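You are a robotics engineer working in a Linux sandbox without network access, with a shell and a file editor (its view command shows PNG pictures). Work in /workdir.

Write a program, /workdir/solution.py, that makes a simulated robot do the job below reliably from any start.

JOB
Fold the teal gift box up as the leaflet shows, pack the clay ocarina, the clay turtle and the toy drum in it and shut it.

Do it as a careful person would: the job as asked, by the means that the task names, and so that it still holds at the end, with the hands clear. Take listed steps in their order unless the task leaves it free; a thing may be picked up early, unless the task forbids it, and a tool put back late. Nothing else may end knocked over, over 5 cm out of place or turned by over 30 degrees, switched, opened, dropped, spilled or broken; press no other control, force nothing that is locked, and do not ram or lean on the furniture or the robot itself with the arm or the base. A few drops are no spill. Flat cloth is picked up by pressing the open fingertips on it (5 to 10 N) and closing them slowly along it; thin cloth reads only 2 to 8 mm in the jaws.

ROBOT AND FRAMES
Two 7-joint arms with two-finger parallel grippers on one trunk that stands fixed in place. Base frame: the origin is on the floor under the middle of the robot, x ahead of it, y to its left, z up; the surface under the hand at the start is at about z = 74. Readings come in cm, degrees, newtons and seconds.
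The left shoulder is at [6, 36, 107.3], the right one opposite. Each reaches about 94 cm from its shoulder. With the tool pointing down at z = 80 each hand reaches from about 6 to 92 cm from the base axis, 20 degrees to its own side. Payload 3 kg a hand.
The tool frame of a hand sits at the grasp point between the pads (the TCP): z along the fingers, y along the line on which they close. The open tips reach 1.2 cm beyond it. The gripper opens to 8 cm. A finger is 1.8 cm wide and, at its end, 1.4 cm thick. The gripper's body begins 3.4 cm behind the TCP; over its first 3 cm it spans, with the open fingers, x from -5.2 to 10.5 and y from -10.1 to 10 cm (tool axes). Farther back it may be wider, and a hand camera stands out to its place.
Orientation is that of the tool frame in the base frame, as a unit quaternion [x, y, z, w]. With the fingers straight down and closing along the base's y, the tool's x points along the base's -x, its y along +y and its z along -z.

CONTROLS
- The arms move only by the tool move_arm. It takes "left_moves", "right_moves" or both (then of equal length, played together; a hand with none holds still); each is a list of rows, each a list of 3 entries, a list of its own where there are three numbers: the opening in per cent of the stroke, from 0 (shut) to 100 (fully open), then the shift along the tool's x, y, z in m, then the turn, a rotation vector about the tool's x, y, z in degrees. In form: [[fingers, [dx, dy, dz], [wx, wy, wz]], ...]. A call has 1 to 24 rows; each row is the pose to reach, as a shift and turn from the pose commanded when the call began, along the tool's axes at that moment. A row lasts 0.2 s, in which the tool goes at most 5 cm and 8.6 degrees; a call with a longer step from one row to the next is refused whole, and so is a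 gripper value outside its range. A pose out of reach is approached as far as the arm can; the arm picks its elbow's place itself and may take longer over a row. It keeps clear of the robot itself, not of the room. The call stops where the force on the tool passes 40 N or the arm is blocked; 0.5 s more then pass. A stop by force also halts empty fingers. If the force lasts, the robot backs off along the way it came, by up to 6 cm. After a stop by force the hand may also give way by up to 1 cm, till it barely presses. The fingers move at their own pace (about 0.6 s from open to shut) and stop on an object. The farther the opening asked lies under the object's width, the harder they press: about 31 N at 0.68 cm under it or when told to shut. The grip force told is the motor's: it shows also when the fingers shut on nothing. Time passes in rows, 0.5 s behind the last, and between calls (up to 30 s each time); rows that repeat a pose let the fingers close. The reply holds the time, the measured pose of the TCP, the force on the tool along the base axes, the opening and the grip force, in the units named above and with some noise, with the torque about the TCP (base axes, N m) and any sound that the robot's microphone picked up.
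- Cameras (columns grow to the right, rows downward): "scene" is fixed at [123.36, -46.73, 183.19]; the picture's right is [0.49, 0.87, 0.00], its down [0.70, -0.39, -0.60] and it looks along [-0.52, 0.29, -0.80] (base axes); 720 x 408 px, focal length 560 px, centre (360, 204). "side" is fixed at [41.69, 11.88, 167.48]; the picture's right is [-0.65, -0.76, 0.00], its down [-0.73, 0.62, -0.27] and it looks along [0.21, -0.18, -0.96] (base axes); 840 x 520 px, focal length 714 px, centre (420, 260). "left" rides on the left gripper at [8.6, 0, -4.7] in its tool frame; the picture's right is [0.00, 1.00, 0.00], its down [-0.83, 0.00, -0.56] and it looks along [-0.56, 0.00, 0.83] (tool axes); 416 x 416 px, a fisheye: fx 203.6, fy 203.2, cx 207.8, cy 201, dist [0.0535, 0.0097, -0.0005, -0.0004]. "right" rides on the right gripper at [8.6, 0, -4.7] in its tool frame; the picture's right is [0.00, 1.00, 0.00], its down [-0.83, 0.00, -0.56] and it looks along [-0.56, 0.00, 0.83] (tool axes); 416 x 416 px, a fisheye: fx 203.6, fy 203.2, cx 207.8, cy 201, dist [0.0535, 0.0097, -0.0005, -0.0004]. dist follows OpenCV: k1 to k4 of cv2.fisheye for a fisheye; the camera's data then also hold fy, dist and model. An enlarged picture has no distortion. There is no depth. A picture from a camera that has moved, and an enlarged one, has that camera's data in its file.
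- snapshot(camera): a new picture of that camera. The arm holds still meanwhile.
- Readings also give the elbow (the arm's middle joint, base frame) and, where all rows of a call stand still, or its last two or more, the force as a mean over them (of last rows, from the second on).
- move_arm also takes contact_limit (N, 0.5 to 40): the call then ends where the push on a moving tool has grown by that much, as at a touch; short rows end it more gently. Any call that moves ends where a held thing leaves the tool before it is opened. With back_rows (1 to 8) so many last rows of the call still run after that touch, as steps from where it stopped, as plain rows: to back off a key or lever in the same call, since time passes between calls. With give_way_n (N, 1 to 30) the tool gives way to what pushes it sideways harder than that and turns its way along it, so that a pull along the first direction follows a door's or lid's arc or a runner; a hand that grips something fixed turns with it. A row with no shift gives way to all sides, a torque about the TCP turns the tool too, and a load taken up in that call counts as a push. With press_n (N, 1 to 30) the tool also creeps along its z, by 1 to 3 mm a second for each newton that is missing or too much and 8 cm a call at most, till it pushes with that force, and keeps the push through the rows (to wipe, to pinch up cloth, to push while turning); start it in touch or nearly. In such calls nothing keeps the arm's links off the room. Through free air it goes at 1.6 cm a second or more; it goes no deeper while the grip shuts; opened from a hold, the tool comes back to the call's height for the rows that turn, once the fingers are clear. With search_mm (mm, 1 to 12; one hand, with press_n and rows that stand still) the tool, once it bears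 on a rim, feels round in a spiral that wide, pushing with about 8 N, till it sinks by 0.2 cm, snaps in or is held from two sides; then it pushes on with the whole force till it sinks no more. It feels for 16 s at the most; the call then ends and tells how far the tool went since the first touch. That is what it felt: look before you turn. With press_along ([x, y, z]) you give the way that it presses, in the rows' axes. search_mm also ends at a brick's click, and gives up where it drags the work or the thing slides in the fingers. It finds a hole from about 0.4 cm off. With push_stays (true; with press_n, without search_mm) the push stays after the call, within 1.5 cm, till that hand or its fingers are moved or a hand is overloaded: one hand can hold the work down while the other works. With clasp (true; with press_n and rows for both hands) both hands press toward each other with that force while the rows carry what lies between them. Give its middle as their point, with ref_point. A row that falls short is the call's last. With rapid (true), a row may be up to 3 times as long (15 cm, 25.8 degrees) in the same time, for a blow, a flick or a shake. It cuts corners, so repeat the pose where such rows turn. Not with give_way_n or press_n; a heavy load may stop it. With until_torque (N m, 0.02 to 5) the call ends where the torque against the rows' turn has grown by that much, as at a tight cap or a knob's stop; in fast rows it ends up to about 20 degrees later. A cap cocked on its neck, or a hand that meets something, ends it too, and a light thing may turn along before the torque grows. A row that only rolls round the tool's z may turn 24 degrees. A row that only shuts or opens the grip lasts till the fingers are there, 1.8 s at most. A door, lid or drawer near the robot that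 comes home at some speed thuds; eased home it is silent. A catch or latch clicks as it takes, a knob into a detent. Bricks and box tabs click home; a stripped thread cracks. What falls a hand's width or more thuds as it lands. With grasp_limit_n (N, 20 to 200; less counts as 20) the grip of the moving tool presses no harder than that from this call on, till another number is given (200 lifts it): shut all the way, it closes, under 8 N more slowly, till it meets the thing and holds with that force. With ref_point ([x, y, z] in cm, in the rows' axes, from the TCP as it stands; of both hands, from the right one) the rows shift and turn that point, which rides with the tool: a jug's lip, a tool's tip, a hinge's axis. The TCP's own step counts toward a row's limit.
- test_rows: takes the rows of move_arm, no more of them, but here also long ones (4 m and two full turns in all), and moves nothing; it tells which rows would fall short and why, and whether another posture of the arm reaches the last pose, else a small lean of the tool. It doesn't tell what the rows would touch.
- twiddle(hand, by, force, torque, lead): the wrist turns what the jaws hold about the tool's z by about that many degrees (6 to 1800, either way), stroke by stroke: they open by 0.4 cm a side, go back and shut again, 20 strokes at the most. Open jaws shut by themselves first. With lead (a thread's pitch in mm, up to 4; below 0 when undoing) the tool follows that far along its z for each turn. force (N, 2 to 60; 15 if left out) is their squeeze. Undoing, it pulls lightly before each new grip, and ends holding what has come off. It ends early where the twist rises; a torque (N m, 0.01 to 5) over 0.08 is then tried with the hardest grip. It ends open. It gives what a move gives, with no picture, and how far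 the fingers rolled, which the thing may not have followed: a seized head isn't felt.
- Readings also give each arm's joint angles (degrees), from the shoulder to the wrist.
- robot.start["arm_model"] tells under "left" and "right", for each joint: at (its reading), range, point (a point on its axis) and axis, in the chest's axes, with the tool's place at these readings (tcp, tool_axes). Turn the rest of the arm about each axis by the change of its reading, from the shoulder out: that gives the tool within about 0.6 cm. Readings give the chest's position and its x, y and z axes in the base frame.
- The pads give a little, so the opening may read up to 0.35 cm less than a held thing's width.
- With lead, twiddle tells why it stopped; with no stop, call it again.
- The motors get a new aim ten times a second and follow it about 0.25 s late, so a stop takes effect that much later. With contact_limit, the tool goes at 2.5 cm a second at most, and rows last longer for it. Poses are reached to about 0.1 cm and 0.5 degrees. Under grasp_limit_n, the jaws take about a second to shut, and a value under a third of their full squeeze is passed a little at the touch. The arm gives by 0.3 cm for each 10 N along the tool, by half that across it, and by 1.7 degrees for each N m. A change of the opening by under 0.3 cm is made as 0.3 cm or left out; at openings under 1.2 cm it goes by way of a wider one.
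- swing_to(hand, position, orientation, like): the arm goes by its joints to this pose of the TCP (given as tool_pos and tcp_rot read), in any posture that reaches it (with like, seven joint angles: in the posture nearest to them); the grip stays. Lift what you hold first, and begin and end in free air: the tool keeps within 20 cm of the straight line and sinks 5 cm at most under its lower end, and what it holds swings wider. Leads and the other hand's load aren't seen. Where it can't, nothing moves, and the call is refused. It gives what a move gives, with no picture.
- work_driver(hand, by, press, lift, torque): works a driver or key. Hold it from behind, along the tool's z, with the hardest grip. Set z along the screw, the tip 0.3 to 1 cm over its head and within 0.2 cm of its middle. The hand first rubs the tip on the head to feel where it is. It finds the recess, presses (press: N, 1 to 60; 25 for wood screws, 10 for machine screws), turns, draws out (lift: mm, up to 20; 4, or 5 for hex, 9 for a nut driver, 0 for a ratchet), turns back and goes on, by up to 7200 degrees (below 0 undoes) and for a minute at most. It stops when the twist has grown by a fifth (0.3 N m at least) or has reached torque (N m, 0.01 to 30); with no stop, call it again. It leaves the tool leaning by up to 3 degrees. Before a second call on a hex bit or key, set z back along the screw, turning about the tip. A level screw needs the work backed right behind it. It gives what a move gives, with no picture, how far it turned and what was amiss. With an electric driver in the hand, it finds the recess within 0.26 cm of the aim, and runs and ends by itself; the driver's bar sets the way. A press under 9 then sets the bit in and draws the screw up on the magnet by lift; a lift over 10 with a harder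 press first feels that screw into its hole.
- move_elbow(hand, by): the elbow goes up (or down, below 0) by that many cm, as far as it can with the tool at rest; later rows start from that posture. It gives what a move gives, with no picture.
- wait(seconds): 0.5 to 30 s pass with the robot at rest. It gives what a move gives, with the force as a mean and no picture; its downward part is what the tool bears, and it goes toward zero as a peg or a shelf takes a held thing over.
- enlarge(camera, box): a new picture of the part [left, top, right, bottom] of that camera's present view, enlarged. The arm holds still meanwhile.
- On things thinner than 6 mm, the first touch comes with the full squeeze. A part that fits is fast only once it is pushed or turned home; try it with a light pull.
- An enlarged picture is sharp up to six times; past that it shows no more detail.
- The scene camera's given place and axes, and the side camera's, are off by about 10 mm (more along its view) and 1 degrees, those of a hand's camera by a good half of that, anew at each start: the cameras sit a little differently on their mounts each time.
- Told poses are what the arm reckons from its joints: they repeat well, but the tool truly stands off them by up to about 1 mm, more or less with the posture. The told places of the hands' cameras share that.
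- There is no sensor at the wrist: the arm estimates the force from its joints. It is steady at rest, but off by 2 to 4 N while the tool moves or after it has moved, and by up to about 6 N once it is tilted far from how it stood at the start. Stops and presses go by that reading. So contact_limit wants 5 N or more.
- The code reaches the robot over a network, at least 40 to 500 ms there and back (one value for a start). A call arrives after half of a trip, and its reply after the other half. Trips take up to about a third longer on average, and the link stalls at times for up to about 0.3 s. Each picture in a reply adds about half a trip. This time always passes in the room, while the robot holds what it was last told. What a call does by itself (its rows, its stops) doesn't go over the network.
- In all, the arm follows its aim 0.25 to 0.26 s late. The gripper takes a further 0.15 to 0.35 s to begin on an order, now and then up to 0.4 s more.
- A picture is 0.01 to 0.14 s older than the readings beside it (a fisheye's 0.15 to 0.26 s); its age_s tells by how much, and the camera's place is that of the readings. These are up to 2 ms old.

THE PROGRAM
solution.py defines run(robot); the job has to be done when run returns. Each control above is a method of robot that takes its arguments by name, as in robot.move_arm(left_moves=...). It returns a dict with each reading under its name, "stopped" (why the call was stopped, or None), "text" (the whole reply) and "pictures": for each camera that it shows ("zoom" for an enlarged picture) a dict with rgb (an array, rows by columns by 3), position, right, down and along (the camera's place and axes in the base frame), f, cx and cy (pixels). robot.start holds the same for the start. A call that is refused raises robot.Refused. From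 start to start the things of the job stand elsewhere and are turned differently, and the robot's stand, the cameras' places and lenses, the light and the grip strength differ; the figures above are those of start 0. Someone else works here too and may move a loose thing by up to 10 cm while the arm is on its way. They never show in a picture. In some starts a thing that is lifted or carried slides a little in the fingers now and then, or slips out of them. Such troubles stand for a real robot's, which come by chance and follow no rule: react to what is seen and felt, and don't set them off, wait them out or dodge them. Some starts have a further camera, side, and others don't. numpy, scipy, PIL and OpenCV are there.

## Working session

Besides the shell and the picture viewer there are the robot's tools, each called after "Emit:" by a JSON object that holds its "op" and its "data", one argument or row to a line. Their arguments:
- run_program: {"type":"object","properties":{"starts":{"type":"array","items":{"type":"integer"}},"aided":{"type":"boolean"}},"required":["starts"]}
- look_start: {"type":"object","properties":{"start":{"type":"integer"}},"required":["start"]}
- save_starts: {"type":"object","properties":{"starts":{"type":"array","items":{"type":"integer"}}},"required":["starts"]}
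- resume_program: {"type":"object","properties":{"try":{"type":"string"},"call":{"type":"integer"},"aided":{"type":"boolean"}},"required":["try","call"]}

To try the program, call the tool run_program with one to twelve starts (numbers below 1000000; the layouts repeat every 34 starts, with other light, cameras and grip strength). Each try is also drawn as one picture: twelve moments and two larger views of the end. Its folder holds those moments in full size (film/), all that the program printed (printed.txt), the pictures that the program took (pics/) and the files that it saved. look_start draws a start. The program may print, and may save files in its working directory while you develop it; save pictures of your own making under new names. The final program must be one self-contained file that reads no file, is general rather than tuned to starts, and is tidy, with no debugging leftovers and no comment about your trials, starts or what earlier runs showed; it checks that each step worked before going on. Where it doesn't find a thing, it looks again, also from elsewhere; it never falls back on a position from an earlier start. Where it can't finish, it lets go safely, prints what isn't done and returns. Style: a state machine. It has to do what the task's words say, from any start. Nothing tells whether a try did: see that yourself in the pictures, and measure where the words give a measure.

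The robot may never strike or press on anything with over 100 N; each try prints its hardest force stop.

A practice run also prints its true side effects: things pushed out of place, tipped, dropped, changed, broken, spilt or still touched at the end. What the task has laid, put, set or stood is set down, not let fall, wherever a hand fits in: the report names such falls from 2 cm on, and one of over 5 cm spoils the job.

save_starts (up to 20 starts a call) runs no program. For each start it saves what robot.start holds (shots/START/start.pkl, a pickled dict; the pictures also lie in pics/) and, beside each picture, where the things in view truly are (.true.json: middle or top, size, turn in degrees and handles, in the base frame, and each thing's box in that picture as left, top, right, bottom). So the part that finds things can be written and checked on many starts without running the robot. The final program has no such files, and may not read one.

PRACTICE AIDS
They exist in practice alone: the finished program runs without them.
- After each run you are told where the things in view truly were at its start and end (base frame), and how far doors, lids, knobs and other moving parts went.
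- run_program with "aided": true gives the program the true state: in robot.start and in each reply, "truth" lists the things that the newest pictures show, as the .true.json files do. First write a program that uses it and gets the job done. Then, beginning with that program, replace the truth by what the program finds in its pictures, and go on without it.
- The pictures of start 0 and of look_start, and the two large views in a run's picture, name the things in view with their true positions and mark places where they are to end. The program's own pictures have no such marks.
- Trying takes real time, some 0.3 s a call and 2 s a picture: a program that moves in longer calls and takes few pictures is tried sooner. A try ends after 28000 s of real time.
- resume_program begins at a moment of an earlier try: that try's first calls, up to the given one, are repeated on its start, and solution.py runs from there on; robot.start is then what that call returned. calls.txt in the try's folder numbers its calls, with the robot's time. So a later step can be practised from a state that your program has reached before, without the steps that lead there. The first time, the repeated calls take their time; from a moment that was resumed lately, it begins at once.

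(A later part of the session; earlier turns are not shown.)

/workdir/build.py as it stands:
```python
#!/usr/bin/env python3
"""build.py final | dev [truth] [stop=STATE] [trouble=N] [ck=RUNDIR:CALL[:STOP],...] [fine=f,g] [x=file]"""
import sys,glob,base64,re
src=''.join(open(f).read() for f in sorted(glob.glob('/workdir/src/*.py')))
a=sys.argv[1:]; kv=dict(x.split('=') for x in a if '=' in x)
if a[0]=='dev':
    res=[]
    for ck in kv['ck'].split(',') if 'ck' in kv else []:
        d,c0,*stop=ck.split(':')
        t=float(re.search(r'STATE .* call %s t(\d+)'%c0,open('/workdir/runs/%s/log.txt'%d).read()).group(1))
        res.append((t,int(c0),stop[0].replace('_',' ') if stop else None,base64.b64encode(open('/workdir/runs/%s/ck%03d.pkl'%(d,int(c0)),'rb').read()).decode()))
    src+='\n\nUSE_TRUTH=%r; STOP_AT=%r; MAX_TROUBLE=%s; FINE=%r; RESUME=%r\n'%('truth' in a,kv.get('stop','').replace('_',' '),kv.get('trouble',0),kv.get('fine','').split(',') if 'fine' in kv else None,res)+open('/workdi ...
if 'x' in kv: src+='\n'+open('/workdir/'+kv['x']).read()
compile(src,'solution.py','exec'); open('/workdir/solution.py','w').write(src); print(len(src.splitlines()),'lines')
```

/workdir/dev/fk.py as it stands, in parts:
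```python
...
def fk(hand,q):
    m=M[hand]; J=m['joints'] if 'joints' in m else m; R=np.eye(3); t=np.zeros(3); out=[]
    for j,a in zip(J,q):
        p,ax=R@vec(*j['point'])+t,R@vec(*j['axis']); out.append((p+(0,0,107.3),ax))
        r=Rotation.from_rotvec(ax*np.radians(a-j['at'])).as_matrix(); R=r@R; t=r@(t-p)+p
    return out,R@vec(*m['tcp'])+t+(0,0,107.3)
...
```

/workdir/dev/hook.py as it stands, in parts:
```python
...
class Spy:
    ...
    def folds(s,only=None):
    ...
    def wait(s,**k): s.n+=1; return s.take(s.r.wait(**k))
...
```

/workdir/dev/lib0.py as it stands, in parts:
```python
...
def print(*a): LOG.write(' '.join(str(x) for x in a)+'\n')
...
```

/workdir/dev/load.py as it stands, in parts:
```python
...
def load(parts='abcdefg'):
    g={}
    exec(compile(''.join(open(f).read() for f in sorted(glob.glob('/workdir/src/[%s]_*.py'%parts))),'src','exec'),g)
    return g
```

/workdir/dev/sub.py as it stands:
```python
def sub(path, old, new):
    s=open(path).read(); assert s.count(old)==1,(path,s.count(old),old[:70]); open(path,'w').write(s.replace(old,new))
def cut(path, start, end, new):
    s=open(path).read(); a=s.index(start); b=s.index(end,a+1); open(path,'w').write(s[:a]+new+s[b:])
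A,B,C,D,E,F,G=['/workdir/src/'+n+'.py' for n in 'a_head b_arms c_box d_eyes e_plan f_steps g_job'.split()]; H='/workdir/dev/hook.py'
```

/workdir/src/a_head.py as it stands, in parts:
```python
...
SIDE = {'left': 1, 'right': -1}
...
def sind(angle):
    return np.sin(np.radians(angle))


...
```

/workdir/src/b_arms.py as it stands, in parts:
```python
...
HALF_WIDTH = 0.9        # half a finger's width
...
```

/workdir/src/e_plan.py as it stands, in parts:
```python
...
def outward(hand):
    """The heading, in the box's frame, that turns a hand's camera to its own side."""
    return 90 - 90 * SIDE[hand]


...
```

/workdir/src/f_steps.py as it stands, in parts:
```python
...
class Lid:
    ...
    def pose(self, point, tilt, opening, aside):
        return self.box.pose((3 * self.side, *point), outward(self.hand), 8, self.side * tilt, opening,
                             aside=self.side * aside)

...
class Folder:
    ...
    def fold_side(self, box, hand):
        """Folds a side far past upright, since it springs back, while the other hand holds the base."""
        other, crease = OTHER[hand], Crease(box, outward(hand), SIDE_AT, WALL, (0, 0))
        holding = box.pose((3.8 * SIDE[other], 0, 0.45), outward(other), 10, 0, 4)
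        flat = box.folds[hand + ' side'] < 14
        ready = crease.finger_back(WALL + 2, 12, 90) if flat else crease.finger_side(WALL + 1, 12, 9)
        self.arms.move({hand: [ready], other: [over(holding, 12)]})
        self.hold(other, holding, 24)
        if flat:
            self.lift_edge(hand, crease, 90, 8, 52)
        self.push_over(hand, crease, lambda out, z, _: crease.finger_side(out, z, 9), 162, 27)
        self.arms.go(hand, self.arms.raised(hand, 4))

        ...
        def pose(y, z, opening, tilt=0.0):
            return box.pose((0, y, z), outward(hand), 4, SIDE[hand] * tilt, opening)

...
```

```bash
cd /workdir; cat src/e_plan.py; cat dev/fk.py
```

```text
# ---------------------------------------------------------------- planning

PHASES = ('tray', 'lid', 'shut')


def outward(hand):
    """The heading, in the box's frame, that turns a hand's camera to its own side."""
    return 90 - 90 * SIDE[hand]


def roles(box):
    """The hand that works at the front wall and the one that works at the lid. The right one takes the far end."""
    return ('left', 'right') if box.mirror else ('right', 'left')


def flat_lid_holder(box, hand):
    """The pose that pins the flat lid. The right hand leans far back, since its arm passes the front wall."""
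    lean = 6 if hand == 'left' else 20
    return box.pose((2.8 * SIDE[hand], 16.5, 0.55 + HALF_WIDTH * sind(lean)), 90, lean, -12 * SIDE[hand])


def tray_holder(box, hand, y=-3.5):
    """The pose that holds the tray down by one finger on a side wall's top."""
    return box.pose((SIDE_AT * SIDE[hand], y, WALL + 0.45), 270, 20, 0, 8, aside=-4.62 * SIDE[hand])


def clearance(pose, points, load=0.0):
    """The least distance from the hand, and a toy of that radius in it, to any of the points."""
    if not len(points):
        return np.inf
    half = pose.opening / 2
    low = vec((-1, half, -1), (-1, half, -3.4), (-3, 0, -30), (-5.2, 0, -30), (-6, 0, -30), (-load, 0, -0.6))
    high = vec((1, half + 1.4, TIP), (1, half + 2.2, -1), (3, 10.2, -3.4), (10.5, 3, -3.4), (6, 6, -9), (load, load, 1.7))
    seen = (points - pose.place) @ pose.axes
    seen[:, 1] = np.abs(seen[:, 1])
    beyond = np.maximum(np.maximum(low[:, None] - seen, seen - high[:, None]), 0)[:6 if load else 5]
    return np.sqrt((beyond ** 2).sum(axis=2).min())


def toy_points(toys):
    """Points that fill the toys' bodies."""
    points = [toy.place + vec(*reach * KINDS[name].sizes[0] * unit(way), z) for name, toy in toys.items()
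              for way in range(0, 360, 30) for reach, z in ((1.1, 1.2), (0.6, 2.2))]
    return vec(*points).reshape(-1, 3)


def key_poses(box, phase):
    """The farthest-flung poses of a phase of the folding, and the stretch of the box that needs table under it."""
    front, lid = roles(box)
    f, l = SIDE[front], SIDE[lid]
    if phase == 'tray':
        poses = [(front, box.pose((0, -19.5, 0), outward(front))),
                 (front, box.pose((0, -16.5, 3.7), outward(front), 0, -17 * f)),
                 (lid, flat_lid_holder(box, lid)),
                 (lid, box.pose((0, 7.4, 5), 90, 32, 0, 8))]
        for hand, s in SIDE.items():
            poses += [(hand, box.pose((15 * s, 0, 0), 90)), (hand, box.pose((14.5 * s, 0, 1), outward(hand), 8)),
                      *[(hand, box.pose((5.4 * s, y, 2.6), outward(hand), 8, 0, 7)) for y in (-6.5, 6.5)]]
        return poses, (-13, 18)
    poses = [(front, tray_holder(box, front))]
    if phase == 'shut':
        return poses + [(front, box.pose((0, 12.5, 6), 90, 33, 0, 8)),
                        (lid, box.pose((3 * l, -4.5, 7.5), outward(lid), 8, -35 * l, 3)),
                        (lid, box.pose((3 * l, 27, 11), outward(lid), 8, 10 * l))], (-9, 10)
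    poses += [(lid, box.pose((4.4 * l, 32, 0), outward(lid))), (lid, box.pose((13.4 * l, 32.6, 4), outward(lid))),
              (lid, box.pose((4.4 * l, 29.7, 3.3), outward(lid), 0, 15 * l))]
    for hand, s in SIDE.items():
        poses += [(hand, box.pose((13.7 * s, 20.2, 0), 90)), (hand, box.pose((13.2 * s, 20.2, 1), outward(hand), 9)),
                  (hand, box.pose((14.9 * s, 20.2, 4), 90 - 40 * s)), (hand, box.pose((18 * s, 14, 16), outward(hand))),
                  (hand, box.pose((4.7 * s, 19.6, 0.4), outward(hand), 7, 0, 4))]
    return poses, (-9, 23.5)


class Siting:
    """Rates places for the box: in reach, on the table and clear of everything else.

    The box stands square to the robot. To be shut it needs its lid toward the robot, and turns by the right for that.
    """

    def __init__(self, box, phase, desk, toys):
        self.box, self.phase, self.desk, self.toys = box, phase, desk, toys
        self.yaw = 90 + 180 * (np.round((box.stand[2] - 90) / 180) - (box.mirror and phase == 'shut'))
        self.mirror = sind(self.yaw) < 0
        self.later = PHASES[PHASES.index(phase) + 1:len(PHASES) - self.mirror]
        self.rim = box.local(box.edges())
        self.toy_points = toy_points(toys)

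    def trouble(self, stand, phase):
        """By how many cm, in all, that stand falls short for the phase."""
        frame = Frame(*stand, self.mirror)
        poses, span = key_poses(frame, phase)
        corners = frame.world([(u, y, 0) for u in (-9.5, 9.5) for y in span])
        return (lack(corners[:, 0].min(), self.desk.near) + lack(corners[:, 1].min(), self.desk.right)
                + sum(lack(REACH, stretch(hand, pose)) for hand, pose in poses)
                + lack(min(pose.place[0] for _, pose in poses), ELBOW_ROOM)
                + lack(min(clearance(pose, self.desk.obstacles) for hand, pose in poses if hand == 'left'), 2)
                + 3 * lack(min(clearance(pose, self.toy_points) for _, pose in poses), 1))

    def shove(self, stand):
        """How far the card would push into the toys on its way to that stand."""
        worst = 0.0
        for share in np.linspace(0.2, 1, 5):
            rim = Frame(*self.box.stand + share * (stand - self.box.stand), self.mirror).world(self.rim)
            for name, toy in self.toys.items():
                gap = np.linalg.norm((rim - toy.place)[:, :2], axis=1).min()
                inside = cv2.pointPolygonTest(cv2.convexHull(rim[:, :2].astype(np.float32)), toy.place[:2], False) > 0
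                worst = max(worst, lack(-gap if inside else gap, KINDS[name].radius + 0.5))
        return worst

    def best(self):
        def cost(place):
            stand = vec(*place, self.yaw)
            return (self.trouble(stand, self.phase) + 0.3 * sum(self.trouble(stand, phase) for phase in self.later)
                    + 0.5 * self.shove(stand) + 0.01 * np.linalg.norm(place - self.box.stand[:2])
                    + 0.03 * lack(place[1] - self.desk.right, 13) + 0.1 * lack(place[1], -18) + 0.03 * lack(place[0], 52))

        place = min((vec(x, y) for x in range(42, 70, 4) for y in range(-28, 4, 4)), key=cost)
        for size in (2, 1, 0.5):
            place = min((place + size * vec(x, y) for x in (-1, 0, 1) for y in (-1, 0, 1)), key=cost)
        return vec(*place, self.yaw)


def within_wrist(hand, pose):
    return abs(hand_angles(hand, pose.axes)[0] - MID_HEADING[hand]) < 158


def grasps(name, toy, points):
    """For each hand, the best way to take the toy and its cost. Far toys are taken with the hand leaning back."""
    kind, spot = KINDS[name], Frame(*toy.place[:2], z=toy.place[2])
    best = {}
    for hand in HANDS:
        for head in toy.heading + np.arange(0, 360, 15):
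            for lean in range(0, -41, -8):
                for opening in (7.2, 5.8):
                    pose = spot.pose((0, 0, GRASP_LEVEL + 0.95 * sind(-lean)), head, lean, 0, opening)
                    pose = pose._replace(place=pose.place + vec(*unit(head), 0) * 0.6 * sind(-lean))
                    span = stretch(hand, pose)
                    cost = (1.5 * lack(REACH, span) + 20 * lack(FULL_REACH, span) - lean / 12 + 0.4 * (7.2 - opening)
                            + (kind.sizes[0] > kind.sizes[1]) * 4 * sind(head - toy.heading) ** 2
                            + 0.3 * (hand == 'right') + 0.3 * lack(148, twist(hand, pose)))
                    if within_wrist(hand, pose) and cost < best.get(hand, (np.inf,))[0]:
                        cost += 5 * lack(clearance(pose, points), 1.5)
                        cost += 3 * lack(np.linalg.norm(points - forearm_end(hand, pose), axis=1).min(), FOREARM_ROOM)
                        best[hand] = min(best.get(hand, (np.inf,)), (cost, pose), key=lambda option: option[0])
    return best


def stowed(name, toy, box, slack=0.0):
    """Whether the toy lies in the tray, clear of where the wings and the flap go."""
    u, y, _ = box.local(toy.place)
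    size = KINDS[name].sizes[0] - slack
    return abs(u) + size < 6.5 and -5.6 < y - size and y + size < 6.7


def slot(name, hand, box, others, points):
    """The best pose in which that hand can lay the toy in the tray, and its cost."""
    kind = KINDS[name]
    best = np.inf, None
    for u in kind.slot[0] + np.arange(-7, 7.1, 0.5):
        for y in kind.slot[1] + np.arange(-6, 6.1, 0.5):
            place = box.world((u, y, 0))
            if not stowed(name, Toy(place, 0), box, slack=-0.3):
                continue
            base = 0.2 * np.hypot(u - kind.slot[0], y - kind.slot[1]) + 5 * sum(
                lack(np.linalg.norm((place - toy.place)[:2]), kind.sizes[0] + KINDS[other].sizes[0] + 0.8)
                for other, toy in others.items())
            for head in range(0, 360, 90):
                pose = box.pose((u, y, 2 * SKIN + GRASP_LEVEL), head, 0, 0, 2 * kind.sizes[1] + 0.8)
                cost = (base + 3 * lack(REACH, stretch(hand, pose))
                        + 5 * lack(6.5 - abs(u), kind.radius if head % 180 == 0 else 0))
                if within_wrist(hand, pose) and cost < best[0]:
                    cost += 5 * lack(clearance(pose._replace(place=pose.place + vec(0, 0, 1)), points), 0.6)
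                    best = min(best, (cost, pose), key=lambda option: option[0])
    return best


from v1 import *
import glob,json,re
st=pickle.load(open(sorted(glob.glob('/workdir/shots/*/start.pkl'))[0],'rb')); M=st['arm_model']
def fk(hand,q):
    m=M[hand]; J=m['joints'] if 'joints' in m else m; R=np.eye(3); t=np.zeros(3); out=[]
    for j,a in zip(J,q):
        p,ax=R@vec(*j['point'])+t,R@vec(*j['axis']); out.append((p+(0,0,107.3),ax))
        r=Rotation.from_rotvec(ax*np.radians(a-j['at'])).as_matrix(); R=r@R; t=r@(t-p)+p
    return out,R@vec(*m['tcp'])+t+(0,0,107.3)
if __name__=='__main__':
    print(M['left'].keys() if hasattr(M['left'],'keys') else M['left'])
    print([(j['range']) for j in M['left']['joints']])
    for f in glob.glob('/workdir/shots/22/pics/*scene*.true.json')+glob.glob('/workdir/shots/22/*.true.json'):
        print([t for t in (json.load(open(f)) if isinstance(json.load(open(f)),list) else json.load(open(f)).get('things',[])) if t['name']=='leaflet']); break
    cases=[('124 lean',[14.0,75.6,15.2,48.3,-21.0,41.8,-169.7],(55.9,23.6,-2))]
    for r,l in (('079_start54',(62.4,29.2,-4)),('079_start94',(65,32.3,0)),('075_start44',(59.5,23.5,-2))):
        s=[x for x in open('/workdir/runs/%s/log.txt'%r) if x.startswith('FULL')][0]
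        cases.append((r,eval(re.search(r'left_joint angles: (\[.*?\])',s).group(1)),l))
    for n,q,(x,y,yaw) in cases:
        J,tcp=fk('left',q); c,ax=J[5]; N=attitude(yaw,0,0)@vec(0,-0.88,0.47)
        print(n,q,'tcp',tcp,'elbow',J[3][0],'J6',c,ax,'dist %.1f'%((c-(x,y,87.3))@N),'ax.n %.2f'%(ax@N),'along %.1f'%(c[0]-x))
```

```bash
cd /workdir; for f in runs/0[6-8]*/log.txt; do grep -H 'leant\|was blocked' $f | grep -v '^[^:]*:\(FULL\|##\)' | sed 's/runs\///; s/\/log.txt//' | awk '{s=$0; sub(/.*\] /,"",s); print $1,$2,$4,$5,$6,$7, substr(s,1,90)}'; done | cut -c1-200 | tail -40; sed -n 1,62p dev/hook.py | cut -c1-260
```

```text
065_start68: 387 shut/send L(0.03 10.01 4.16|-0 the left forearm leant on something, up to 16 N
065_start68: 388 shut/send L(0.05 8.07 4.05|-1 the left forearm leant on something, up to 13 N
075_start44: 309 touch/send* L(14.49 -16.29 2.41|1 the left forearm leant on something, up to 17 N stopped in row 5 (left hand): the arm was 
075_start44: 323 touch/send* L(14.49 -16.16 1.91|2 the left forearm leant on something, up to 18 N stopped in row 5 (left hand): the arm was 
079_start54: 300 touch/send* L(15.19 -27.13 3.74|-0 the left forearm leant on something, up to 43 N hardest press of base, trunk or arm so far
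079_start54: 315 touch/send* L(15.43 -27.09 3.91|1 the left forearm leant on something, up to 41 N hardest press of base, trunk or arm so far
079_start54: 329 touch/send* L(14.50 -27.13 3.09|2 the left forearm leant on something, up to 42 N hardest press of base, trunk or arm so far
079_start54: 343 touch/send* L(15.22 -27.56 2.07|2 the left forearm leant on something, up to 44 N hardest press of base, trunk or arm so far
079_start54: 344 free/send L(15.26 -27.53 4.86|-1 the left forearm leant on something, up to 8 N hardest press of base, trunk or arm so far:
079_start54: 357 touch/send* L(15.06 -27.57 1.42|-1 the left forearm leant on something, up to 43 N hardest press of base, trunk or arm so far
079_start94: 310 touch/send* L(13.98 -27.56 1.93|-0 the left forearm leant on something, up to 39 N hardest press of base, trunk or arm so far
079_start94: 311 free/send L(13.99 -27.50 4.76|-1 the left forearm leant on something, up to 12 N hardest press of base, trunk or arm so far


# ======== development hook (not part of the final program)
import pickle, base64, traceback, time
np.set_printoptions(precision=2, suppress=True, linewidth=200)
LOG=open('log.txt','w',buffering=1)
_print=print
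def log(*a): LOG.write(' '.join(str(x) for x in a)+'\n')
def print(*a): log('##',*a); _print(*a)
SHORT={n:''.join(w[0] for w in n.split()) for n in CREASES}; SHORT.update({'lid':'l','flap':'f'})
class Spy:
    def __init__(s,robot):
        s.r=robot; s.start=robot.start; s.Refused=robot.Refused; s.T={}; s.fresh=set(); s.n=0; s.job=None; s.take(robot.start); s.time=robot.start.get('time_s',0)
    def take(s,r):
        for t in r.get('truth',[]): s.T[t['name']]=t; s.fresh.add(t['name'])
        s.time=r.get('time_s',getattr(s,'time',0)); return r
    def folds(s,only=None):
        b=s.T.get('teal gift box'); out={}
        if not b: return out
        for n,t in s.T.items():
            if 'now' in t and n.startswith('teal gift box ') and (only is None or n in only):
                k=n[14:].replace('lid wing','wing').replace('lid flap','flap')
                if b['yaw']>0: k=k.replace('left','L').replace('right','left').replace('L','right')
                out[k]=t['now']
        return out
    def enlarge(s,**k): s.n+=1; return s.take(s.r.enlarge(**k))
    def swing_to(s,**k):
        s.n+=1; a=s.job.arms.reply[k['hand']+'_joint angles']; r=s.take(s.r.swing_to(**k)); log('  %d t%.0f swing'%(s.n,s.time),k['hand'],a,r[k['hand']+'_joint angles'],r['stopped'] or ''); return r
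    def move_elbow(s,**k):
        s.n+=1; a=s.job.arms.reply[k['hand']+'_joint angles']; r=s.take(s.r.move_elbow(**k)); log('  %d t%.0f swing'%(s.n,s.time),k['hand'],'elbow',a,r[k['hand']+'_joint angles'],r['stopped'] or '','SHORT'*('out of reach' in r['text'])); return r
    def test_rows(s,**k): s.n+=1; return s.r.test_rows(**k)
    def wait(s,**k): s.n+=1; return s.take(s.r.wait(**k))
    def move_arm(s,**k):
        s.n+=1; before=s.folds(); r=s.take(s.r.move_arm(**k)); j=s.job; o=''
        who=[f.name for f in traceback.extract_stack()[:-1] if f.name not in ('go','move','_send','run','<module>','state','<genexpr>')][-2:]
        for h in HANDS:
            if h+'_moves' in k or np.linalg.norm(r[h+'_contact_force'])>30:
                F=j.box or Frame(0,0); R=Rotation.from_quat(r[h+'_tcp_rot']).as_matrix()
                o+=' %s(%.2f %.2f %.2f|%.0f %.0f %.0f|%.1f)'%(h[0].upper(),*F.local(vec(*r[h+'_tool_pos'])+TIP*R[:,2]),*vec(*r[h+'_contact_force'])@F.axes,r[h+'_opening'])
        b=s.T.get('teal gift box')
        if b and j.box:
            p=j.box.local(b['centre'])
            if abs(p[:2]).max()>0.25 or b.get('tilt'): o+=' box %.1f %.1f t%s'%(*p[:2],b.get('tilt'))
        for n in ('leaflet',*KINDS):
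            c=s.T.get(n,{}).get('centre'); l=s.__dict__.setdefault('at',{}).setdefault(n,c) or c; s.at[n]=l
            if c and np.hypot(c[0]-l[0],c[1]-l[1])>(0.15 if n=='leaflet' else 0.6): o+=' MOVED %s %.1f %.1f'%(n.split()[-1],c[0]-l[0],c[1]-l[1]); s.at[n]=c
        o+=' '+' '.join('%s=%.0f'%(SHORT[n],a) for n,a in s.folds().items() if abs(a-before.get(n,0))>2)
        ex=[l for l in r['text'].split('\n') if l.strip() and not l.startswith(('time_s','left_','right_','chest','left joints','right joints','stops so far'))]
        if 'out of reach' in r['text'] or 'leant' in r['text'] or who[0] in ('bend_flap','fold_wing','touch','lay_in'): o+=' q %s %s'%(r['left_joint angles'],r['right_joint angles'])
        ex=[l[:150] for l in ex if 'as much' not in l and 'press_n' not in k or l.startswith('heard')]
        if r['stopped'] and ('blocked' in r['stopped'] or 'passed its' in r['stopped']): log('FULL',repr(r['text']))
        log('  %d t%.0f'%(s.n,s.time),'/'.join(who)+('*' if r['stopped'] else ''),o,*ex)
        return r
def run(robot):
    spy=Spy(robot); job=Job(spy); spy.job=job; state0='survey'; looks=[]
    stop_at=STOP_AT; globals()['JOB']=job
    if RESUME and spy.time>5:
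        _,spy.n,stop,data=min(RESUME,key=lambda r:abs(r[0]-spy.time)); stop_at=stop or STOP_AT
        st=pickle.loads(base64.b64decode(data)); state0=st['state']; job.mounts=st['mounts']; job.loose=st['loose']; job.box=Box(*st['stand'],st['folds'])
        job.toys={n:Toy(*t) for n,t in st['toys'].items()}; job.desk=Desk.__new__(Desk); job.desk.__dict__.update(st['desk']); job.arms.clicks=st['clicks']; job.arms.upset=st.get('upset',False)
    view0=job.view
    def view(hand,part=WIDE):
```

```bash
cd /workdir; for f in runs/07[59]*/log.txt runs/085*/log.txt runs/116*/log.txt; do n=$(grep -n 'STATE sides' $f | head -1 | cut -d: -f1); echo "$(echo $f | sed 's/runs\///; s/\/log.txt//') $(head -$n $f | grep LOOK | tail -1 | cut -d' ' -f3-5) $(tail -n +$n $f | grep 'push_over/send' | grep ' q ' | head -2 | sed 's/.*send//' | tr '\n' ' ')"; done | cut -c1-330
```

```text
075_start42 (56.4 -12.9 89.1) 
075_start44 (57.0 -14.1 89.6) 
075_start46 (55.4 -12.5 87.7) 
075_start48 (57.6 -18.4 91.4) 
075_start51 (55.6 -10.1 87.7) 
075_start52 (56.2 -11.8 87.0) 
075_start59 (48.0 -14.1 -89.2) 
075_start64 (56.0 -12.5 90.1) 
079_start101 (57.1 -15.0 88.2) 
079_start53  
079_start54 (56.5 -14.1 88.2) 
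079_start55 (55.9 -11.2 88.0) 
079_start56 (55.5 -12.8 91.0) 
079_start62 (55.9 -10.3 90.6) 
079_start65 (55.1 -15.4 92.5) 
079_start66 (57.5 -15.1 90.2) 
079_start70 (55.2 -9.4 89.5) 
079_start72 (56.9 -13.6 91.1) 
079_start92 (48.2 -8.2 269.8) 
079_start94 (56.6 -10.8 89.8) 
085_start121  
085_start122  
085_start124  
085_start128  
085_start134  
085_start135  
116_start176 (48.1 -9.7 270.5) 
116_start185 (48.1 -17.7 270.3)   R(-5.98 -0.01 2.98|-2 -2 2|0.0) rs=134 q [39.5, 44.5, 9.6, 106.6, 0.1, 22.0, -43.6] [3.8, 19.8, 12.3, 147.5, 21.4, 12.0, -95.9] the left forearm leant on something, up to 14 N   R(-5.04 -0.00 1.86|-5 -3 12|0.0) rbe=-53 rs=154 rfe=-53 q [39.5, 44.6, 9.6, 106.6, 0.1, 21.9, -43.7] [-8.1, 23.5, 21.4
116_start194 (47.9 -8.4 270.3) 
116_start195 (47.9 -13.6 -89.2) tail: invalid number of lines: ‘+’
tail: invalid number of lines: ‘+’
tail: invalid number of lines: ‘+’
tail: invalid number of lines: ‘+’
tail: invalid number of lines: ‘+’
tail: invalid number of lines: ‘+’
tail: invalid number of lines: ‘+’
```

```bash
cd /workdir; cat > solution.py <<'E'
from PIL import Image
def run(robot):
    print(robot.start['text'])
    r=robot.wait(seconds=0.5); print(r['text'])
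    for c in ('scene','side'):
        try:
            p=robot.snapshot(camera=c)['pictures'][c]; Image.fromarray(p['rgb']).save('my_%s.png'%c)
        except Exception as e: print(c,e)
E
```

```text
(no output)
```

Emit:
{"op": "resume_program", "data": {
  "try": "115_start185",
  "call": 48,
  "aided": true
}}

```text
start 185: the program ran to its end; ended at 87 s after 3 calls; force stops 0; side effects: gift box is still touched; gift box right side is still touched; picture: runs/117_start185/film.png
truly, at the start (base frame, cm): teal gift box middle [53.0, -5.7, 74.1], turned -92.0 degrees; clay ocarina middle [66.3, 11.3, 75.1], turned 101.0 degrees; teal gift box inside top [53.1, -5.7, 74.3], turned -92.0 degrees; clay turtle middle [57.2, 10.2, 75.1], turned 64.0 degrees; toy drum middle [46.3, 12.6, 75.1], turned 154.0 degrees; leaflet middle [55.0, 27.4, 87.3], turned 2.0 degrees; teal gift box right back ear middle [62.3, -16.3, 74.1], turned to 0.0 degrees (shut 90.0, open 0.0); teal gift box right side middle [52.6, -15.9, 74.1], turned to -0.0 degrees (shut 90.0, open 0.0); teal gift box back wall middle [62.7, -6.1, 74.1], turned to -0.0 degrees (shut 90.0, open 0.0); teal gift box right lid wing middle [71.9, -15.6, 74.1], turned to 0.0 degrees (shut 90.0, open 0.0); teal gift box lid middle [71.9, -6.4, 74.1], turned to 0.0 degrees (shut 90.0, open 0.0); teal gift box right front ear middle [42.9, -15.6, 74.1], turned to -0.0 degrees (shut 90.0, open 0.0); teal gift box front wall middle [43.3, -5.4, 74.1], turned to -0.0 degrees (shut 90.0, open 0.0); teal gift box left back ear middle [63.0, 4.1, 74.1], turned to 0.0 degrees (shut 90.0, open 0.0); teal gift box left side middle [53.4, 4.5, 74.1], turned to -0.0 degrees (shut 90.0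, open 0.0); teal gift box wall top middle [40.4, -5.3, 74.1], turned to -0.0 degrees (shut 90.0, open 0.0)
truly, at the end (base frame, cm): teal gift box middle [48.2, -17.7, 74.1], turned -90.0 degrees; clay ocarina middle [66.3, 11.3, 75.1], turned 101.0 degrees; teal gift box inside top [48.4, -17.7, 74.3], turned -90.0 degrees; clay turtle middle [57.2, 10.2, 75.1], turned 64.0 degrees; toy drum middle [46.3, 12.6, 75.1], turned 154.0 degrees; teal gift box right side middle [48.2, -23.7, 76.1], turned to 129.0 degrees (shut 90.0, open 0.0); teal gift box left side middle [48.2, -7.4, 74.2], turned to 0.2 degrees (shut 90.0, open 0.0); teal gift box right front ear middle [38.5, -23.7, 76.1], turned to -0.0 degrees (shut 90.0, open 0.0); teal gift box right back ear middle [57.9, -23.7, 76.1], turned to 0.1 degrees (shut 90.0, open 0.0); teal gift box front wall middle [38.5, -17.7, 74.2], turned to 0.0 degrees (shut 90.0, open 0.0); teal gift box back wall middle [58.0, -17.6, 74.2], turned to 0.0 degrees (shut 90.0, open 0.0); teal gift box left front ear middle [38.5, -7.5, 74.2], turned to 0.0 degrees (shut 90.0, open 0.0); teal gift box left back ear middle [57.9, -7.4, 74.2], turned to 0.1 degrees (shut 90.0, open 0.0); teal gift box wall top middle [35.6, -17.7, 74.2], turned to -0.0 degrees (shut 90.0, open 0.0); teal gift box inner wall middle [32.8, -17.7, 74.2], turned to -0.0 degrees (shut 90.0, open 0.0); teal gift box lid middle [67.2, -17.6, 74.2], turned to -0.0 degrees (shut 90.0, open 0.0)
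truly, parts that move: teal gift box right back ear turns from 90 (shut) to 0 (open) degrees: 0 at the start, 0 to 0.1 on the way, 0.1 at the end; teal gift box right side turns from 90 (shut) to 0 (open) degrees: -0 at the start, -8.5 to 132.3 on the way, 129 at the end; teal gift box back wall turns from 90 (shut) to 0 (open) degrees: -0 at the start, -0 to -0 on the way, 0 at the end; teal gift box right lid wing turns from 90 (shut) to 0 (open) degrees: 0 at the start, 0 to 0 on the way, 0 at the end; teal gift box lid turns from 90 (shut) to 0 (open) degrees: 0 at the start, 0 to 0 on the way, -0 at the end; teal gift box right front ear turns from 90 (shut) to 0 (open) degrees: -0 at the start, -0 to 0.1 on the way, -0 at the end; teal gift box front wall turns from 90 (shut) to 0 (open) degrees: -0 at the start, -0 to 0.2 on the way, 0 at the end; teal gift box left back ear turns from 90 (shut) to 0 (open) degrees: 0 at the start, 0 to 0.1 on the way, 0.1 at the end
time_s: 85.6
left_tool_pos: [48.13, -13.88, 75.64]
left_tcp_rot: [0.704, 0.705, -0.062, 0.062]
left_contact_force: [0.7, 0.8, 0.5]
left_torque: [-0.1, 0.12, 0.15]
left_opening: 3.96
left_grasp_force: 0.1
left_joint angles: [40.2, 44.3, 9.1, 106.8, 1.6, 22.0, -45.0]
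left_elbow: [26.49, 17.01, 124.19]
right_tool_pos: [48.14, -24.03, 78.36]
right_tcp_rot: [0.707, -0.703, -0.052, -0.057]
right_contact_force: [-0.1, 0.5, 3.0]
right_torque: [-0.32, -0.2, -0.04]
right_opening: 0.0
right_grasp_force: 20.3
right_joint angles: [-2.0, 19.8, 16.9, 148.5, 16.1, 10.4, -92.2]
right_elbow: [24.19, -34.2, 134.4]
right joints allow a turn about the tool's z of: [0.0, -180.0]
the left forearm leant on something, up to 17 N
chest position: [0.01, 0.03, 107.29]
chest axes: [[1.0, 0.0, 0.0], [0.0, 1.0, -0.0001], [0.0, 0.0001, 1.0]]
stops so far: 1
stopped in row 1 (right hand): the arm was blocked (hand on something outside); the commanded pose is now the measured one
time_s: 86.7
left_tool_pos: [48.13, -13.88, 75.63]
left_tcp_rot: [0.704, 0.705, -0.063, 0.062]
left_contact_force: [0.9, 0.4, 1.2]
left_mean force: [0.66, 0.67, 1.14]
left_torque: [-0.06, 0.14, 0.13]
left_opening: 3.96
left_grasp_force: 0.1
left_joint angles: [40.1, 44.3, 9.2, 106.8, 1.6, 22.0, -45.0]
left_elbow: [26.49, 17.01, 124.19]
right_tool_pos: [48.14, -24.04, 78.36]
right_tcp_rot: [0.707, -0.703, -0.053, -0.057]
right_contact_force: [-0.5, 0.6, 3.2]
right_mean force: [-0.48, 0.53, 3.2]
right_torque: [-0.3, -0.19, -0.04]
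right_opening: 0.0
right_grasp_force: 19.9
right_joint angles: [-2.1, 19.8, 17.0, 148.5, 16.1, 10.4, -92.3]
right_elbow: [24.19, -34.31, 134.38]
chest position: [0.01, 0.02, 107.29]
chest axes: [[1.0, 0.0, 0.0001], [0.0, 1.0, 0.0], [-0.0001, 0.0, 1.0]]
stops so far: 1
```

```bash
cd /workdir; cp dev/final_v3.py solution.py; ls runs/117_start185
```

```text
calls.txt
film
film.png
my_scene.png
my_side.png
pics
printed.txt
solution.py
```

```bash
cd /workdir; python3 -c "
import cv2,numpy as np
a=cv2.imread('runs/117_start185/my_scene.png'); b=cv2.imread('runs/117_start185/my_side.png')
a=cv2.resize(a,None,fx=520/408,fy=520/408); cv2.imwrite('/tmp/a.png',np.hstack([a[:520],b]))"; cd dev; python3 - <<'E'
from fk import *
np.set_printoptions(precision=1,suppress=True)
for h,q in (('left',[40.2, 44.3, 9.1, 106.8, 1.6, 22.0, -45.0]),('right',[-2.0, 19.8, 16.9, 148.5, 16.1, 10.4, -92.2])):
    J,t=fk(h,q); print(h,t)
    for p,a in J: print('  ',p,np.round(a,2).tolist())
E
```

```text
Traceback (most recent call last):
  File "<stdin>", line 4, in <module>
  File "/workdir/dev/fk.py", line 7, in fk
    p,ax=R@vec(*j['point'])+t,R@vec(*j['axis']); out.append((p+(0,0,107.3),ax))
                ~^^^^^^^^^
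TypeError: string indices must be integers, not 'str'
```

View /tmp/a.png

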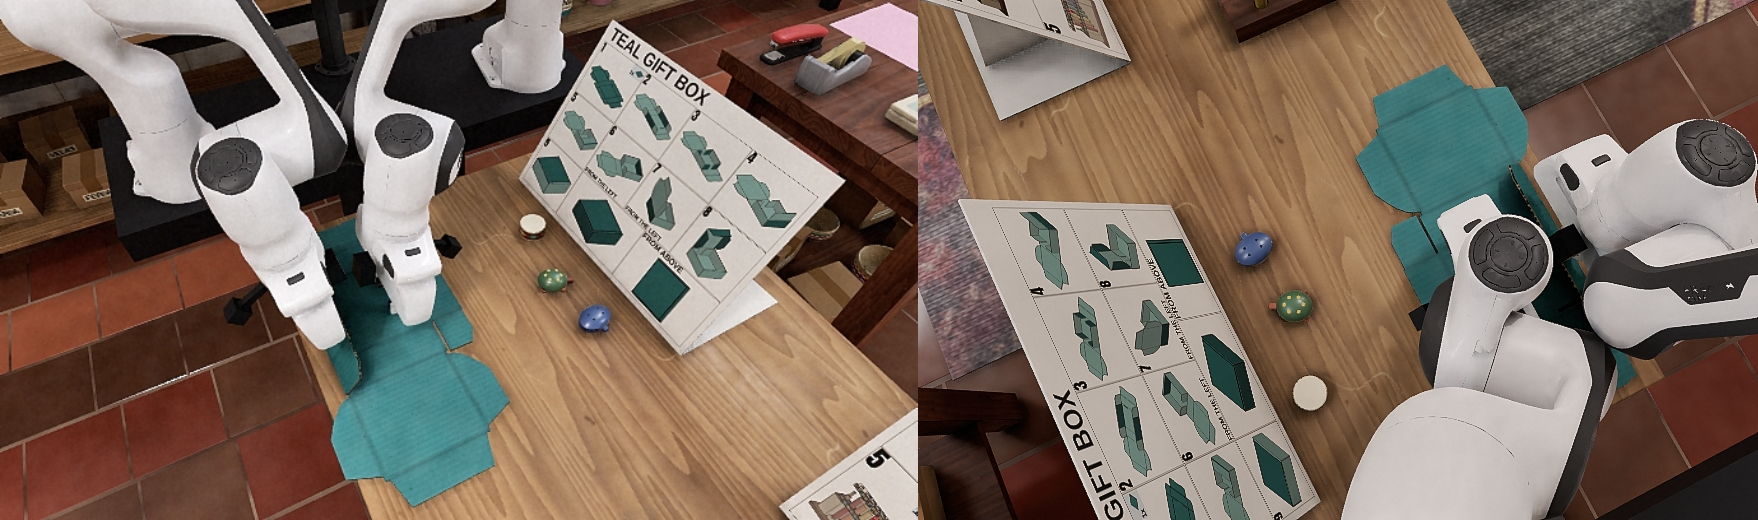

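```bash
cd /workdir/dev; python3 - <<'E'
import pickle,glob
st=pickle.load(open(sorted(glob.glob('/workdir/shots/*/start.pkl'))[0],'rb')); M=st['arm_model']
print(M)
E
ls; cat leaf.py | head -30
```

```text
{'left': {'at': [5.3, -6.35, 5.0, 125.7, 0.64, 60.59, 9.99], 'range': [[-164.0, 164.0], [-99.0, 99.0], [-164.0, 164.0], [6.0, 174.0], [-164.0, 164.0], [-33.0, 179.0], [-209.0, 119.0]], 'point': [[6.0, 36.0, 0.0], [6.0, 36.0, 0.0], [2.52, 36.32, 31.41], [10.59, 34.85, 32.32], [47.51, 28.27, 20.67], [47.51, 28.27, 20.67], [56.19, 26.75, 9.97]], 'axis': [[0.0, 0.0, -1.0], [0.0924, 0.9957, 0.0], [0.1101, -0.0102, -0.9939], [0.1783, 0.9839, 0.0096], [-0.8583, 0.1507, 0.4906], [0.1729, 0.9849, -0.0001], [-0.0006, 0.0002, 1.0]], 'slides': [False, False, False, False, False, False, False], 'tcp': [56.19, 26.75, -0.03], 'tool_axes': [[-1.0, -0.0005, -0.0006], [-0.0005, 1.0, -0.0002], [0.0006, -0.0002, -1.0]]}, 'right': {'at': [11.02, 2.43, 4.85, 121.6, -0.27, 55.94, 16.0], 'range': [[-164.0, 164.0], [-99.0, 99.0], [-164.0, 164.0], [6.0, 174.0], [-164.0, 164.0], [-33.0, 179.0], [-209.0, 119.0]], 'point': [[6.0, -36.0, 0.0], [6.0, -36.0, 0.0], [7.31, -35.74, 31.57], [15.24, -33.49, 31.22], [50.28, -23.48, 16.58], [50.28, -23.48, 16.58], [58.75, -21.05, 5.89]], 'axis': [[0.0, 0.0, 1.0], [-0.1912, 0.9816, 0.0], [0.0415, 0.0081, 0.9991], [-0.2734, 0.9619, 0.0036], [0.7968, 0.2285, -0.5594], [-0.2759, 0.9612, -0.0003], [0.0009, 0.0, -1.0]], 'slides': [False, False, False, False, False, False, False], 'tcp': [58.76, -21.05, -4.11], 'tool_axes': [[-1.0, -0.0002, -0.0009], [-0.0002, 1.0, 0.0], [0.0009, 0.0, -1.0]]}}
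adopt.py
desks.pkl
e1.py
e2.py
e3.py
e4.py
e5.py
e6.py
e7.py
e8.py
ears.py
ends.py
f1.py
f10.py
f11.py
f12.py
f13.py
f14.py
f15.py
f16.py
f17.py
f2.py
f3.py
f4.py
f5.py
f6.py
f7.py
f8.py
f9.py
final_v1.py
final_v2.py
final_v3.py
fk.py
hook.py
k1.py
k2.py
k3.py
k4.py
leaf.py
lib0.py
lib1.py
load.py
m.py
mkdesk.py
p1.py
p2.py
p3.py
p4.py
p5.py
p6.py
p7.py
p8.py
probe.py
rect.py
s1.py
sub.py
tops.py
v1.py
v10.py
v11.py
v12.py
v13.py
v14.py
v15.py
v16.py
v17.py
v18.py
v19.py
v2.py
v3.py
v9.py
x1.py
x10.py
x11.py
x2.py
x3.py
x4.py
x5.py
x6.py
x7.py
x8.py
x9.py
import pickle,glob,sys
for r in sorted(sum((glob.glob('/workdir/runs/%s*'%a) for a in sys.argv[1:]),[])):
    last=None; o=''
    for f in sorted(glob.glob(r+'/look*.pkl')):
        t=pickle.load(open(f,'rb'))['truth'].get('leaflet')
        if t and (last is None or max(abs(a-b) for a,b in zip(t['centre'],last))>0.15): o+=' %s:%s'%(f[-7:-4],t['centre'][:2]); last=t['centre']
    print(r[-11:],o)
```

```bash
cd /workdir/dev; cat > gap.py <<'E'
"""gap.py RUNPREFIX.. : least gap between the arms (capsule model) for each step, from logged joint angles"""
import pickle,glob,re,sys,numpy as np
from scipy.spatial.transform import Rotation
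M=pickle.load(open(sorted(glob.glob('/workdir/shots/*/start.pkl'))[0],'rb'))['arm_model']
def fk(hand,q):
    m=M[hand]; R=np.eye(3); t=np.zeros(3); out=[]
    for p0,a0,at,a in zip(m['point'],m['axis'],m['at'],q):
        p,ax=R@np.array(p0)+t,R@np.array(a0); out.append((p+(0,0,107.3),ax))
        r=Rotation.from_rotvec(ax*np.radians(a-at)).as_matrix(); R=r@R; t=r@(t-p)+p
    return out,R@np.array(m['tcp'])+t+(0,0,107.3),R@np.array(m['tool_axes']).T
def balls(hand,q):
    J,tcp,A=fk(hand,q); c,ax=J[5]; inn=ax*(1 if hand=='right' else -1); up=J[4][1]*(1 if hand=='left' else -1)
    w=tcp-21*A[:,2]; B=[]
    def cap(a,b,r,n):
        for s in np.linspace(0,1,7): B.append((*(a+(b-a)*s),r,n))
    cap(c,c+8.5*inn,4.5,0); cap(c+9.5*inn+3*up,c+7*inn+20*up,3.2,1); cap(c+21*up,c+31*up,6,2); cap(c,w,4.5,3); cap(w-3*A[:,2],w+9*A[:,2],4.5,4)
    e,ea=J[3]; cap(e-6*ea,e+6*ea,6,5)
    return np.array(B)
N='bulge strut upper l6 wrist elbow'.split()
def gap(ql,qr):
    a,b=balls('left',ql),balls('right',qr); d=np.linalg.norm(a[:,None,:3]-b[None,:,:3],axis=2)-a[:,None,3]-b[None,:,3]
    i,j=np.unravel_index(d.argmin(),d.shape); return d.min(),N[int(a[i,4])]+'/'+N[int(b[j,4])]
if __name__=='__main__':
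    for r in sorted(sum((glob.glob('/workdir/runs/%s*/log.txt'%a) for a in sys.argv[1:]),[])):
        best={}; state=''
        for l in open(r):
            if l.startswith('STATE'): state=l[6:l.index(' call')]
            m=re.search(r' q (\[.*?\]) (\[.*?\])',l)
            if m:
                g,n=gap(eval(m[1]),eval(m[2])); w=l.split(); best[state]=min(best.get(state,(99,)),(g,w[0],w[2].split('/')[0],n,'LEANT'*('leant' in l)))
        print(r.split('/')[-2],' | '.join('%s %.1f #%s %s %s%s'%(s,*v) for s,v in best.items() if v[0]<3))
E
python3 -c "
from gap import *
print(gap([40.2, 44.3, 9.1, 106.8, 1.6, 22.0, -45.0],[-2.0, 19.8, 16.9, 148.5, 16.1, 10.4, -92.2]))
print(gap([39.5, 44.5, 9.6, 106.6, 0.1, 22.0, -43.6],[3.8, 19.8, 12.3, 147.5, 21.4, 12.0, -95.9]))
print(gap([39.5, 44.6, 9.6, 106.6, 0.1, 21.9, -43.7],[-8.1, 23.5, 21.4, 147.3, 2.1, 9.2, -80.7]))
"; python3 gap.py 116 114 113
```

```text
(np.float64(1.0552296722877479), 'bulge/bulge')
(np.float64(0.991733201737885), 'bulge/bulge')
(np.float64(1.1165603982169063), 'bulge/bulge')
113_start157 
114_start157 
116_start176 
116_start185 sides 1.0 #47 push_over bulge/bulgeLEANT
116_start194 
116_start195 
```

```bash
cd /workdir/dev; cat >> gap.py <<'E'
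from scipy.optimize import least_squares
def swivel(hand,q,j3):
    _,t,A=fk(hand,q); q=np.array(q,float)
    for g in np.linspace(q[2],j3,6)[1:]:
        def f(x):
            _,t2,A2=fk(hand,x); return np.r_[t2-t,20*Rotation.from_matrix(A2@A.T).as_rotvec(),x[2]-g]
        q=least_squares(f,q).x
    return q
E
python3 -c "
from gap import *
np.set_printoptions(precision=1,suppress=True)
L,R=[39.5, 44.6, 9.6, 106.6, 0.1, 21.9, -43.7],[-8.1, 23.5, 21.4, 147.3, 2.1, 9.2, -80.7]
Rs={b:swivel('right',R,b) for b in (0,10,20,30,42,55)}
print(Rs)
for a in (-10,0,10,20,30,45):
    l=swivel('left',L,a); print(a,l,fk('left',l)[0][3][0],['%d:%.1f'%(b,gap(l,r)[0]) for b,r in Rs.items()])
"; grep -n 'set_elbows\|make_room' ../src/*.py
```

```text
{0: array([  20.3,   21.9,   -0. ,  144.9,   39.2,   13.3, -108.1]), 10: array([  8. ,  22. ,  10. , 146.2,  26.2,  10.9, -98.6]), 20: array([ -5.9,  23.2,  20. , 147.3,   5.8,   9.3, -83.5]), 30: array([-21.7,  26.5,  30. , 146.4, -23.1,  10.5, -61.9]), 42: array([-38.2,  33.4,  42. , 143.5, -50. ,  16.8, -42.5]), 55: array([-53.4,  45.2,  55. , 140.8, -69.5,  28.8, -30.6])}
-10 [ 59.8  44.9 -10.  105.1  31.1  25.5 -64. ] [ 21.4  12.5 123.9] ['0:-2.3', '10:-3.4', '20:-3.4', '30:-0.1', '42:3.9', '55:4.2']
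0 [ 49.7  44.1   0.  106.2  16.3  22.9 -54.6] [ 24.1  14.7 124.3] ['0:-1.1', '10:-1.9', '20:-1.4', '30:1.9', '42:4.2', '55:4.2']
10 [ 39.1  44.7  10.  106.6  -0.6  21.9 -43.2] [ 26.8  17.2 124.1] ['0:-0.9', '10:0.0', '20:0.9', '30:4.2', '42:4.2', '55:4.2']
20 [ 28.5  46.8  20.  106.  -18.5  23.1 -31.3] [ 29.6  20.  123.3] ['0:-0.9', '10:1.0', '20:3.2', '30:4.2', '42:4.2', '55:4.2']
30 [ 18.5  50.6  30.  104.7 -35.2  26.6 -20.8] [ 32.1  22.9 121.8] ['0:-0.9', '10:1.0', '20:4.1', '30:4.2', '42:4.2', '55:4.2']
45 [  5.5  59.4  45.  102.4 -56.8  35.5  -9.3] [ 35.5  27.3 118.4] ['0:-0.9', '10:1.0', '20:4.1', '30:4.2', '42:4.2', '55:4.2']
../src/b_arms.py:203:    def set_elbows(self, rolls):
../src/b_arms.py:213:    def make_room(self, hand):
../src/f_steps.py:359:        self.arms.set_elbows(ELBOWS_OUT)
../src/f_steps.py:361:        self.arms.make_room(hand)
../src/f_steps.py:437:        self.arms.make_room(hand)
../src/g_job.py:48:        self.arms.set_elbows(ELBOWS_UP)
../src/g_job.py:275:            arms.set_elbows(ELBOW_IN)
```

```bash
cd /workdir; PYTHONPATH=dev python3 - <<'E'
from sub import *
sub(H,'''        if 'out of reach' in r['text'] or 'leant' in r['text'] or who[0] in ('bend_flap','fold_wing','touch','lay_in'): o+=''','''        o+=''')
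sub(F,'''        holding = box.pose((3.8 * SIDE[other], 0, 0.45), outward(other), 10, 0, 4)
''','''        lean = 17 if box.folds[other + ' side'] < 14 else 10      # as far from the working arm as the card allows
        holding = box.pose((3.8 * SIDE[other], 0, 0.3 + HALF_WIDTH * sind(lean)), outward(other), lean, 0, 4)
''')
E
./build.py dev ck=116_start185:32
```

```text
1834 lines
```

Emit:
{"op": "resume_program", "data": {
  "try": "116_start185",
  "call": 32,
  "aided": true
}}

```text
start 185: the program ran to its end; ended at 831 s after 365 calls; force stops 0; side effects: none; picture: runs/118_start185/film.png
truly, at the start (base frame, cm): teal gift box middle [53.0, -5.7, 74.1], turned -92.0 degrees; clay ocarina middle [66.3, 11.3, 75.1], turned 101.0 degrees; teal gift box inside top [53.1, -5.7, 74.3], turned -92.0 degrees; clay turtle middle [57.2, 10.2, 75.1], turned 64.0 degrees; toy drum middle [46.3, 12.6, 75.1], turned 154.0 degrees; leaflet middle [55.0, 27.4, 87.3], turned 2.0 degrees; teal gift box right back ear middle [62.3, -16.3, 74.1], turned to 0.0 degrees (shut 90.0, open 0.0); teal gift box right side middle [52.6, -15.9, 74.1], turned to -0.0 degrees (shut 90.0, open 0.0); teal gift box back wall middle [62.7, -6.1, 74.1], turned to -0.0 degrees (shut 90.0, open 0.0); teal gift box right lid wing middle [71.9, -15.6, 74.1], turned to 0.0 degrees (shut 90.0, open 0.0); teal gift box lid middle [71.9, -6.4, 74.1], turned to 0.0 degrees (shut 90.0, open 0.0); teal gift box right front ear middle [42.9, -15.6, 74.1], turned to -0.0 degrees (shut 90.0, open 0.0); teal gift box front wall middle [43.3, -5.4, 74.1], turned to -0.0 degrees (shut 90.0, open 0.0); teal gift box left back ear middle [63.0, 4.1, 74.1], turned to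 0.0 degrees (shut 90.0, open 0.0); teal gift box left side middle [53.4, 4.5, 74.1], turned to -0.0 degrees (shut 90.0, open 0.0); teal gift box wall top middle [40.4, -5.3, 74.1], turned to -0.0 degrees (shut 90.0, open 0.0)
truly, at the end (base frame, cm): teal gift box middle [56.5, -7.4, 74.1], turned 89.0 degrees; clay ocarina middle [55.1, -4.2, 75.4], turned 88.0 degrees; teal gift box inside top [56.4, -7.4, 74.3], turned 89.0 degrees; clay turtle middle [55.0, -9.8, 75.4], turned 82.0 degrees; toy drum middle [59.6, -7.3, 75.4], turned 77.0 degrees; teal gift box left lid wing middle [56.0, -14.6, 77.1], turned to 89.8 degrees (shut 90.0, open 0.0); teal gift box right lid wing middle [56.2, -0.3, 77.1], turned to 94.4 degrees (shut 90.0, open 0.0); teal gift box left side middle [56.4, -15.0, 76.7], turned to 91.4 degrees (shut 90.0, open 0.0); teal gift box right side middle [56.6, 0.3, 76.7], turned to 89.8 degrees (shut 90.0, open 0.0); leaflet middle [55.0, 27.4, 87.3], turned 2.0 degrees; teal gift box lid middle [55.8, -7.4, 79.0], turned to 94.4 degrees (shut 90.0, open 0.0); teal gift box right back ear middle [49.7, -2.5, 76.7], turned to 89.5 degrees (shut 90.0, open 0.0); teal gift box wall top middle [63.4, -7.5, 79.3], turned to 88.3 degrees (shut 90.0, open 0.0); teal gift box left back ear middle [49.6, -12.0, 76.6], turned to 89.5 degrees (shut 90.0, open 0.0); teal gift box left front ear middle [63.3, -12.1, 76.6], turned to 89.6 degrees (shut 90.0, open 0.0); teal gift box right front ear middle [63.4, -2.7, 76.7], turned to 89.6 degrees (shut 90.0, open 0.0)
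truly, parts that move: teal gift box right back ear turns from 90 (shut) to 0 (open) degrees: 0 at the start, -49.8 to 164.7 on the way, 89.5 at the end; teal gift box right side turns from 90 (shut) to 0 (open) degrees: -0 at the start, -8.8 to 153.2 on the way, 89.8 at the end; teal gift box back wall turns from 90 (shut) to 0 (open) degrees: -0 at the start, -0.1 to 90.5 on the way, 87.7 at the end; teal gift box right lid wing turns from 90 (shut) to 0 (open) degrees: 0 at the start, 0 to 171.3 on the way, 94.4 at the end; teal gift box lid turns from 90 (shut) to 0 (open) degrees: 0 at the start, -0.8 to 94.4 on the way, 94.4 at the end; teal gift box right front ear turns from 90 (shut) to 0 (open) degrees: -0 at the start, -49.8 to 161.2 on the way, 89.6 at the end; teal gift box front wall turns from 90 (shut) to 0 (open) degrees: -0 at the start, -0 to 90.6 on the way, 89.4 at the end; teal gift box left back ear turns from 90 (shut) to 0 (open) degrees: 0 at the start, -48.1 to 162.7 on the way, 89.5 at the end
The box is folded, packed and shut.
```

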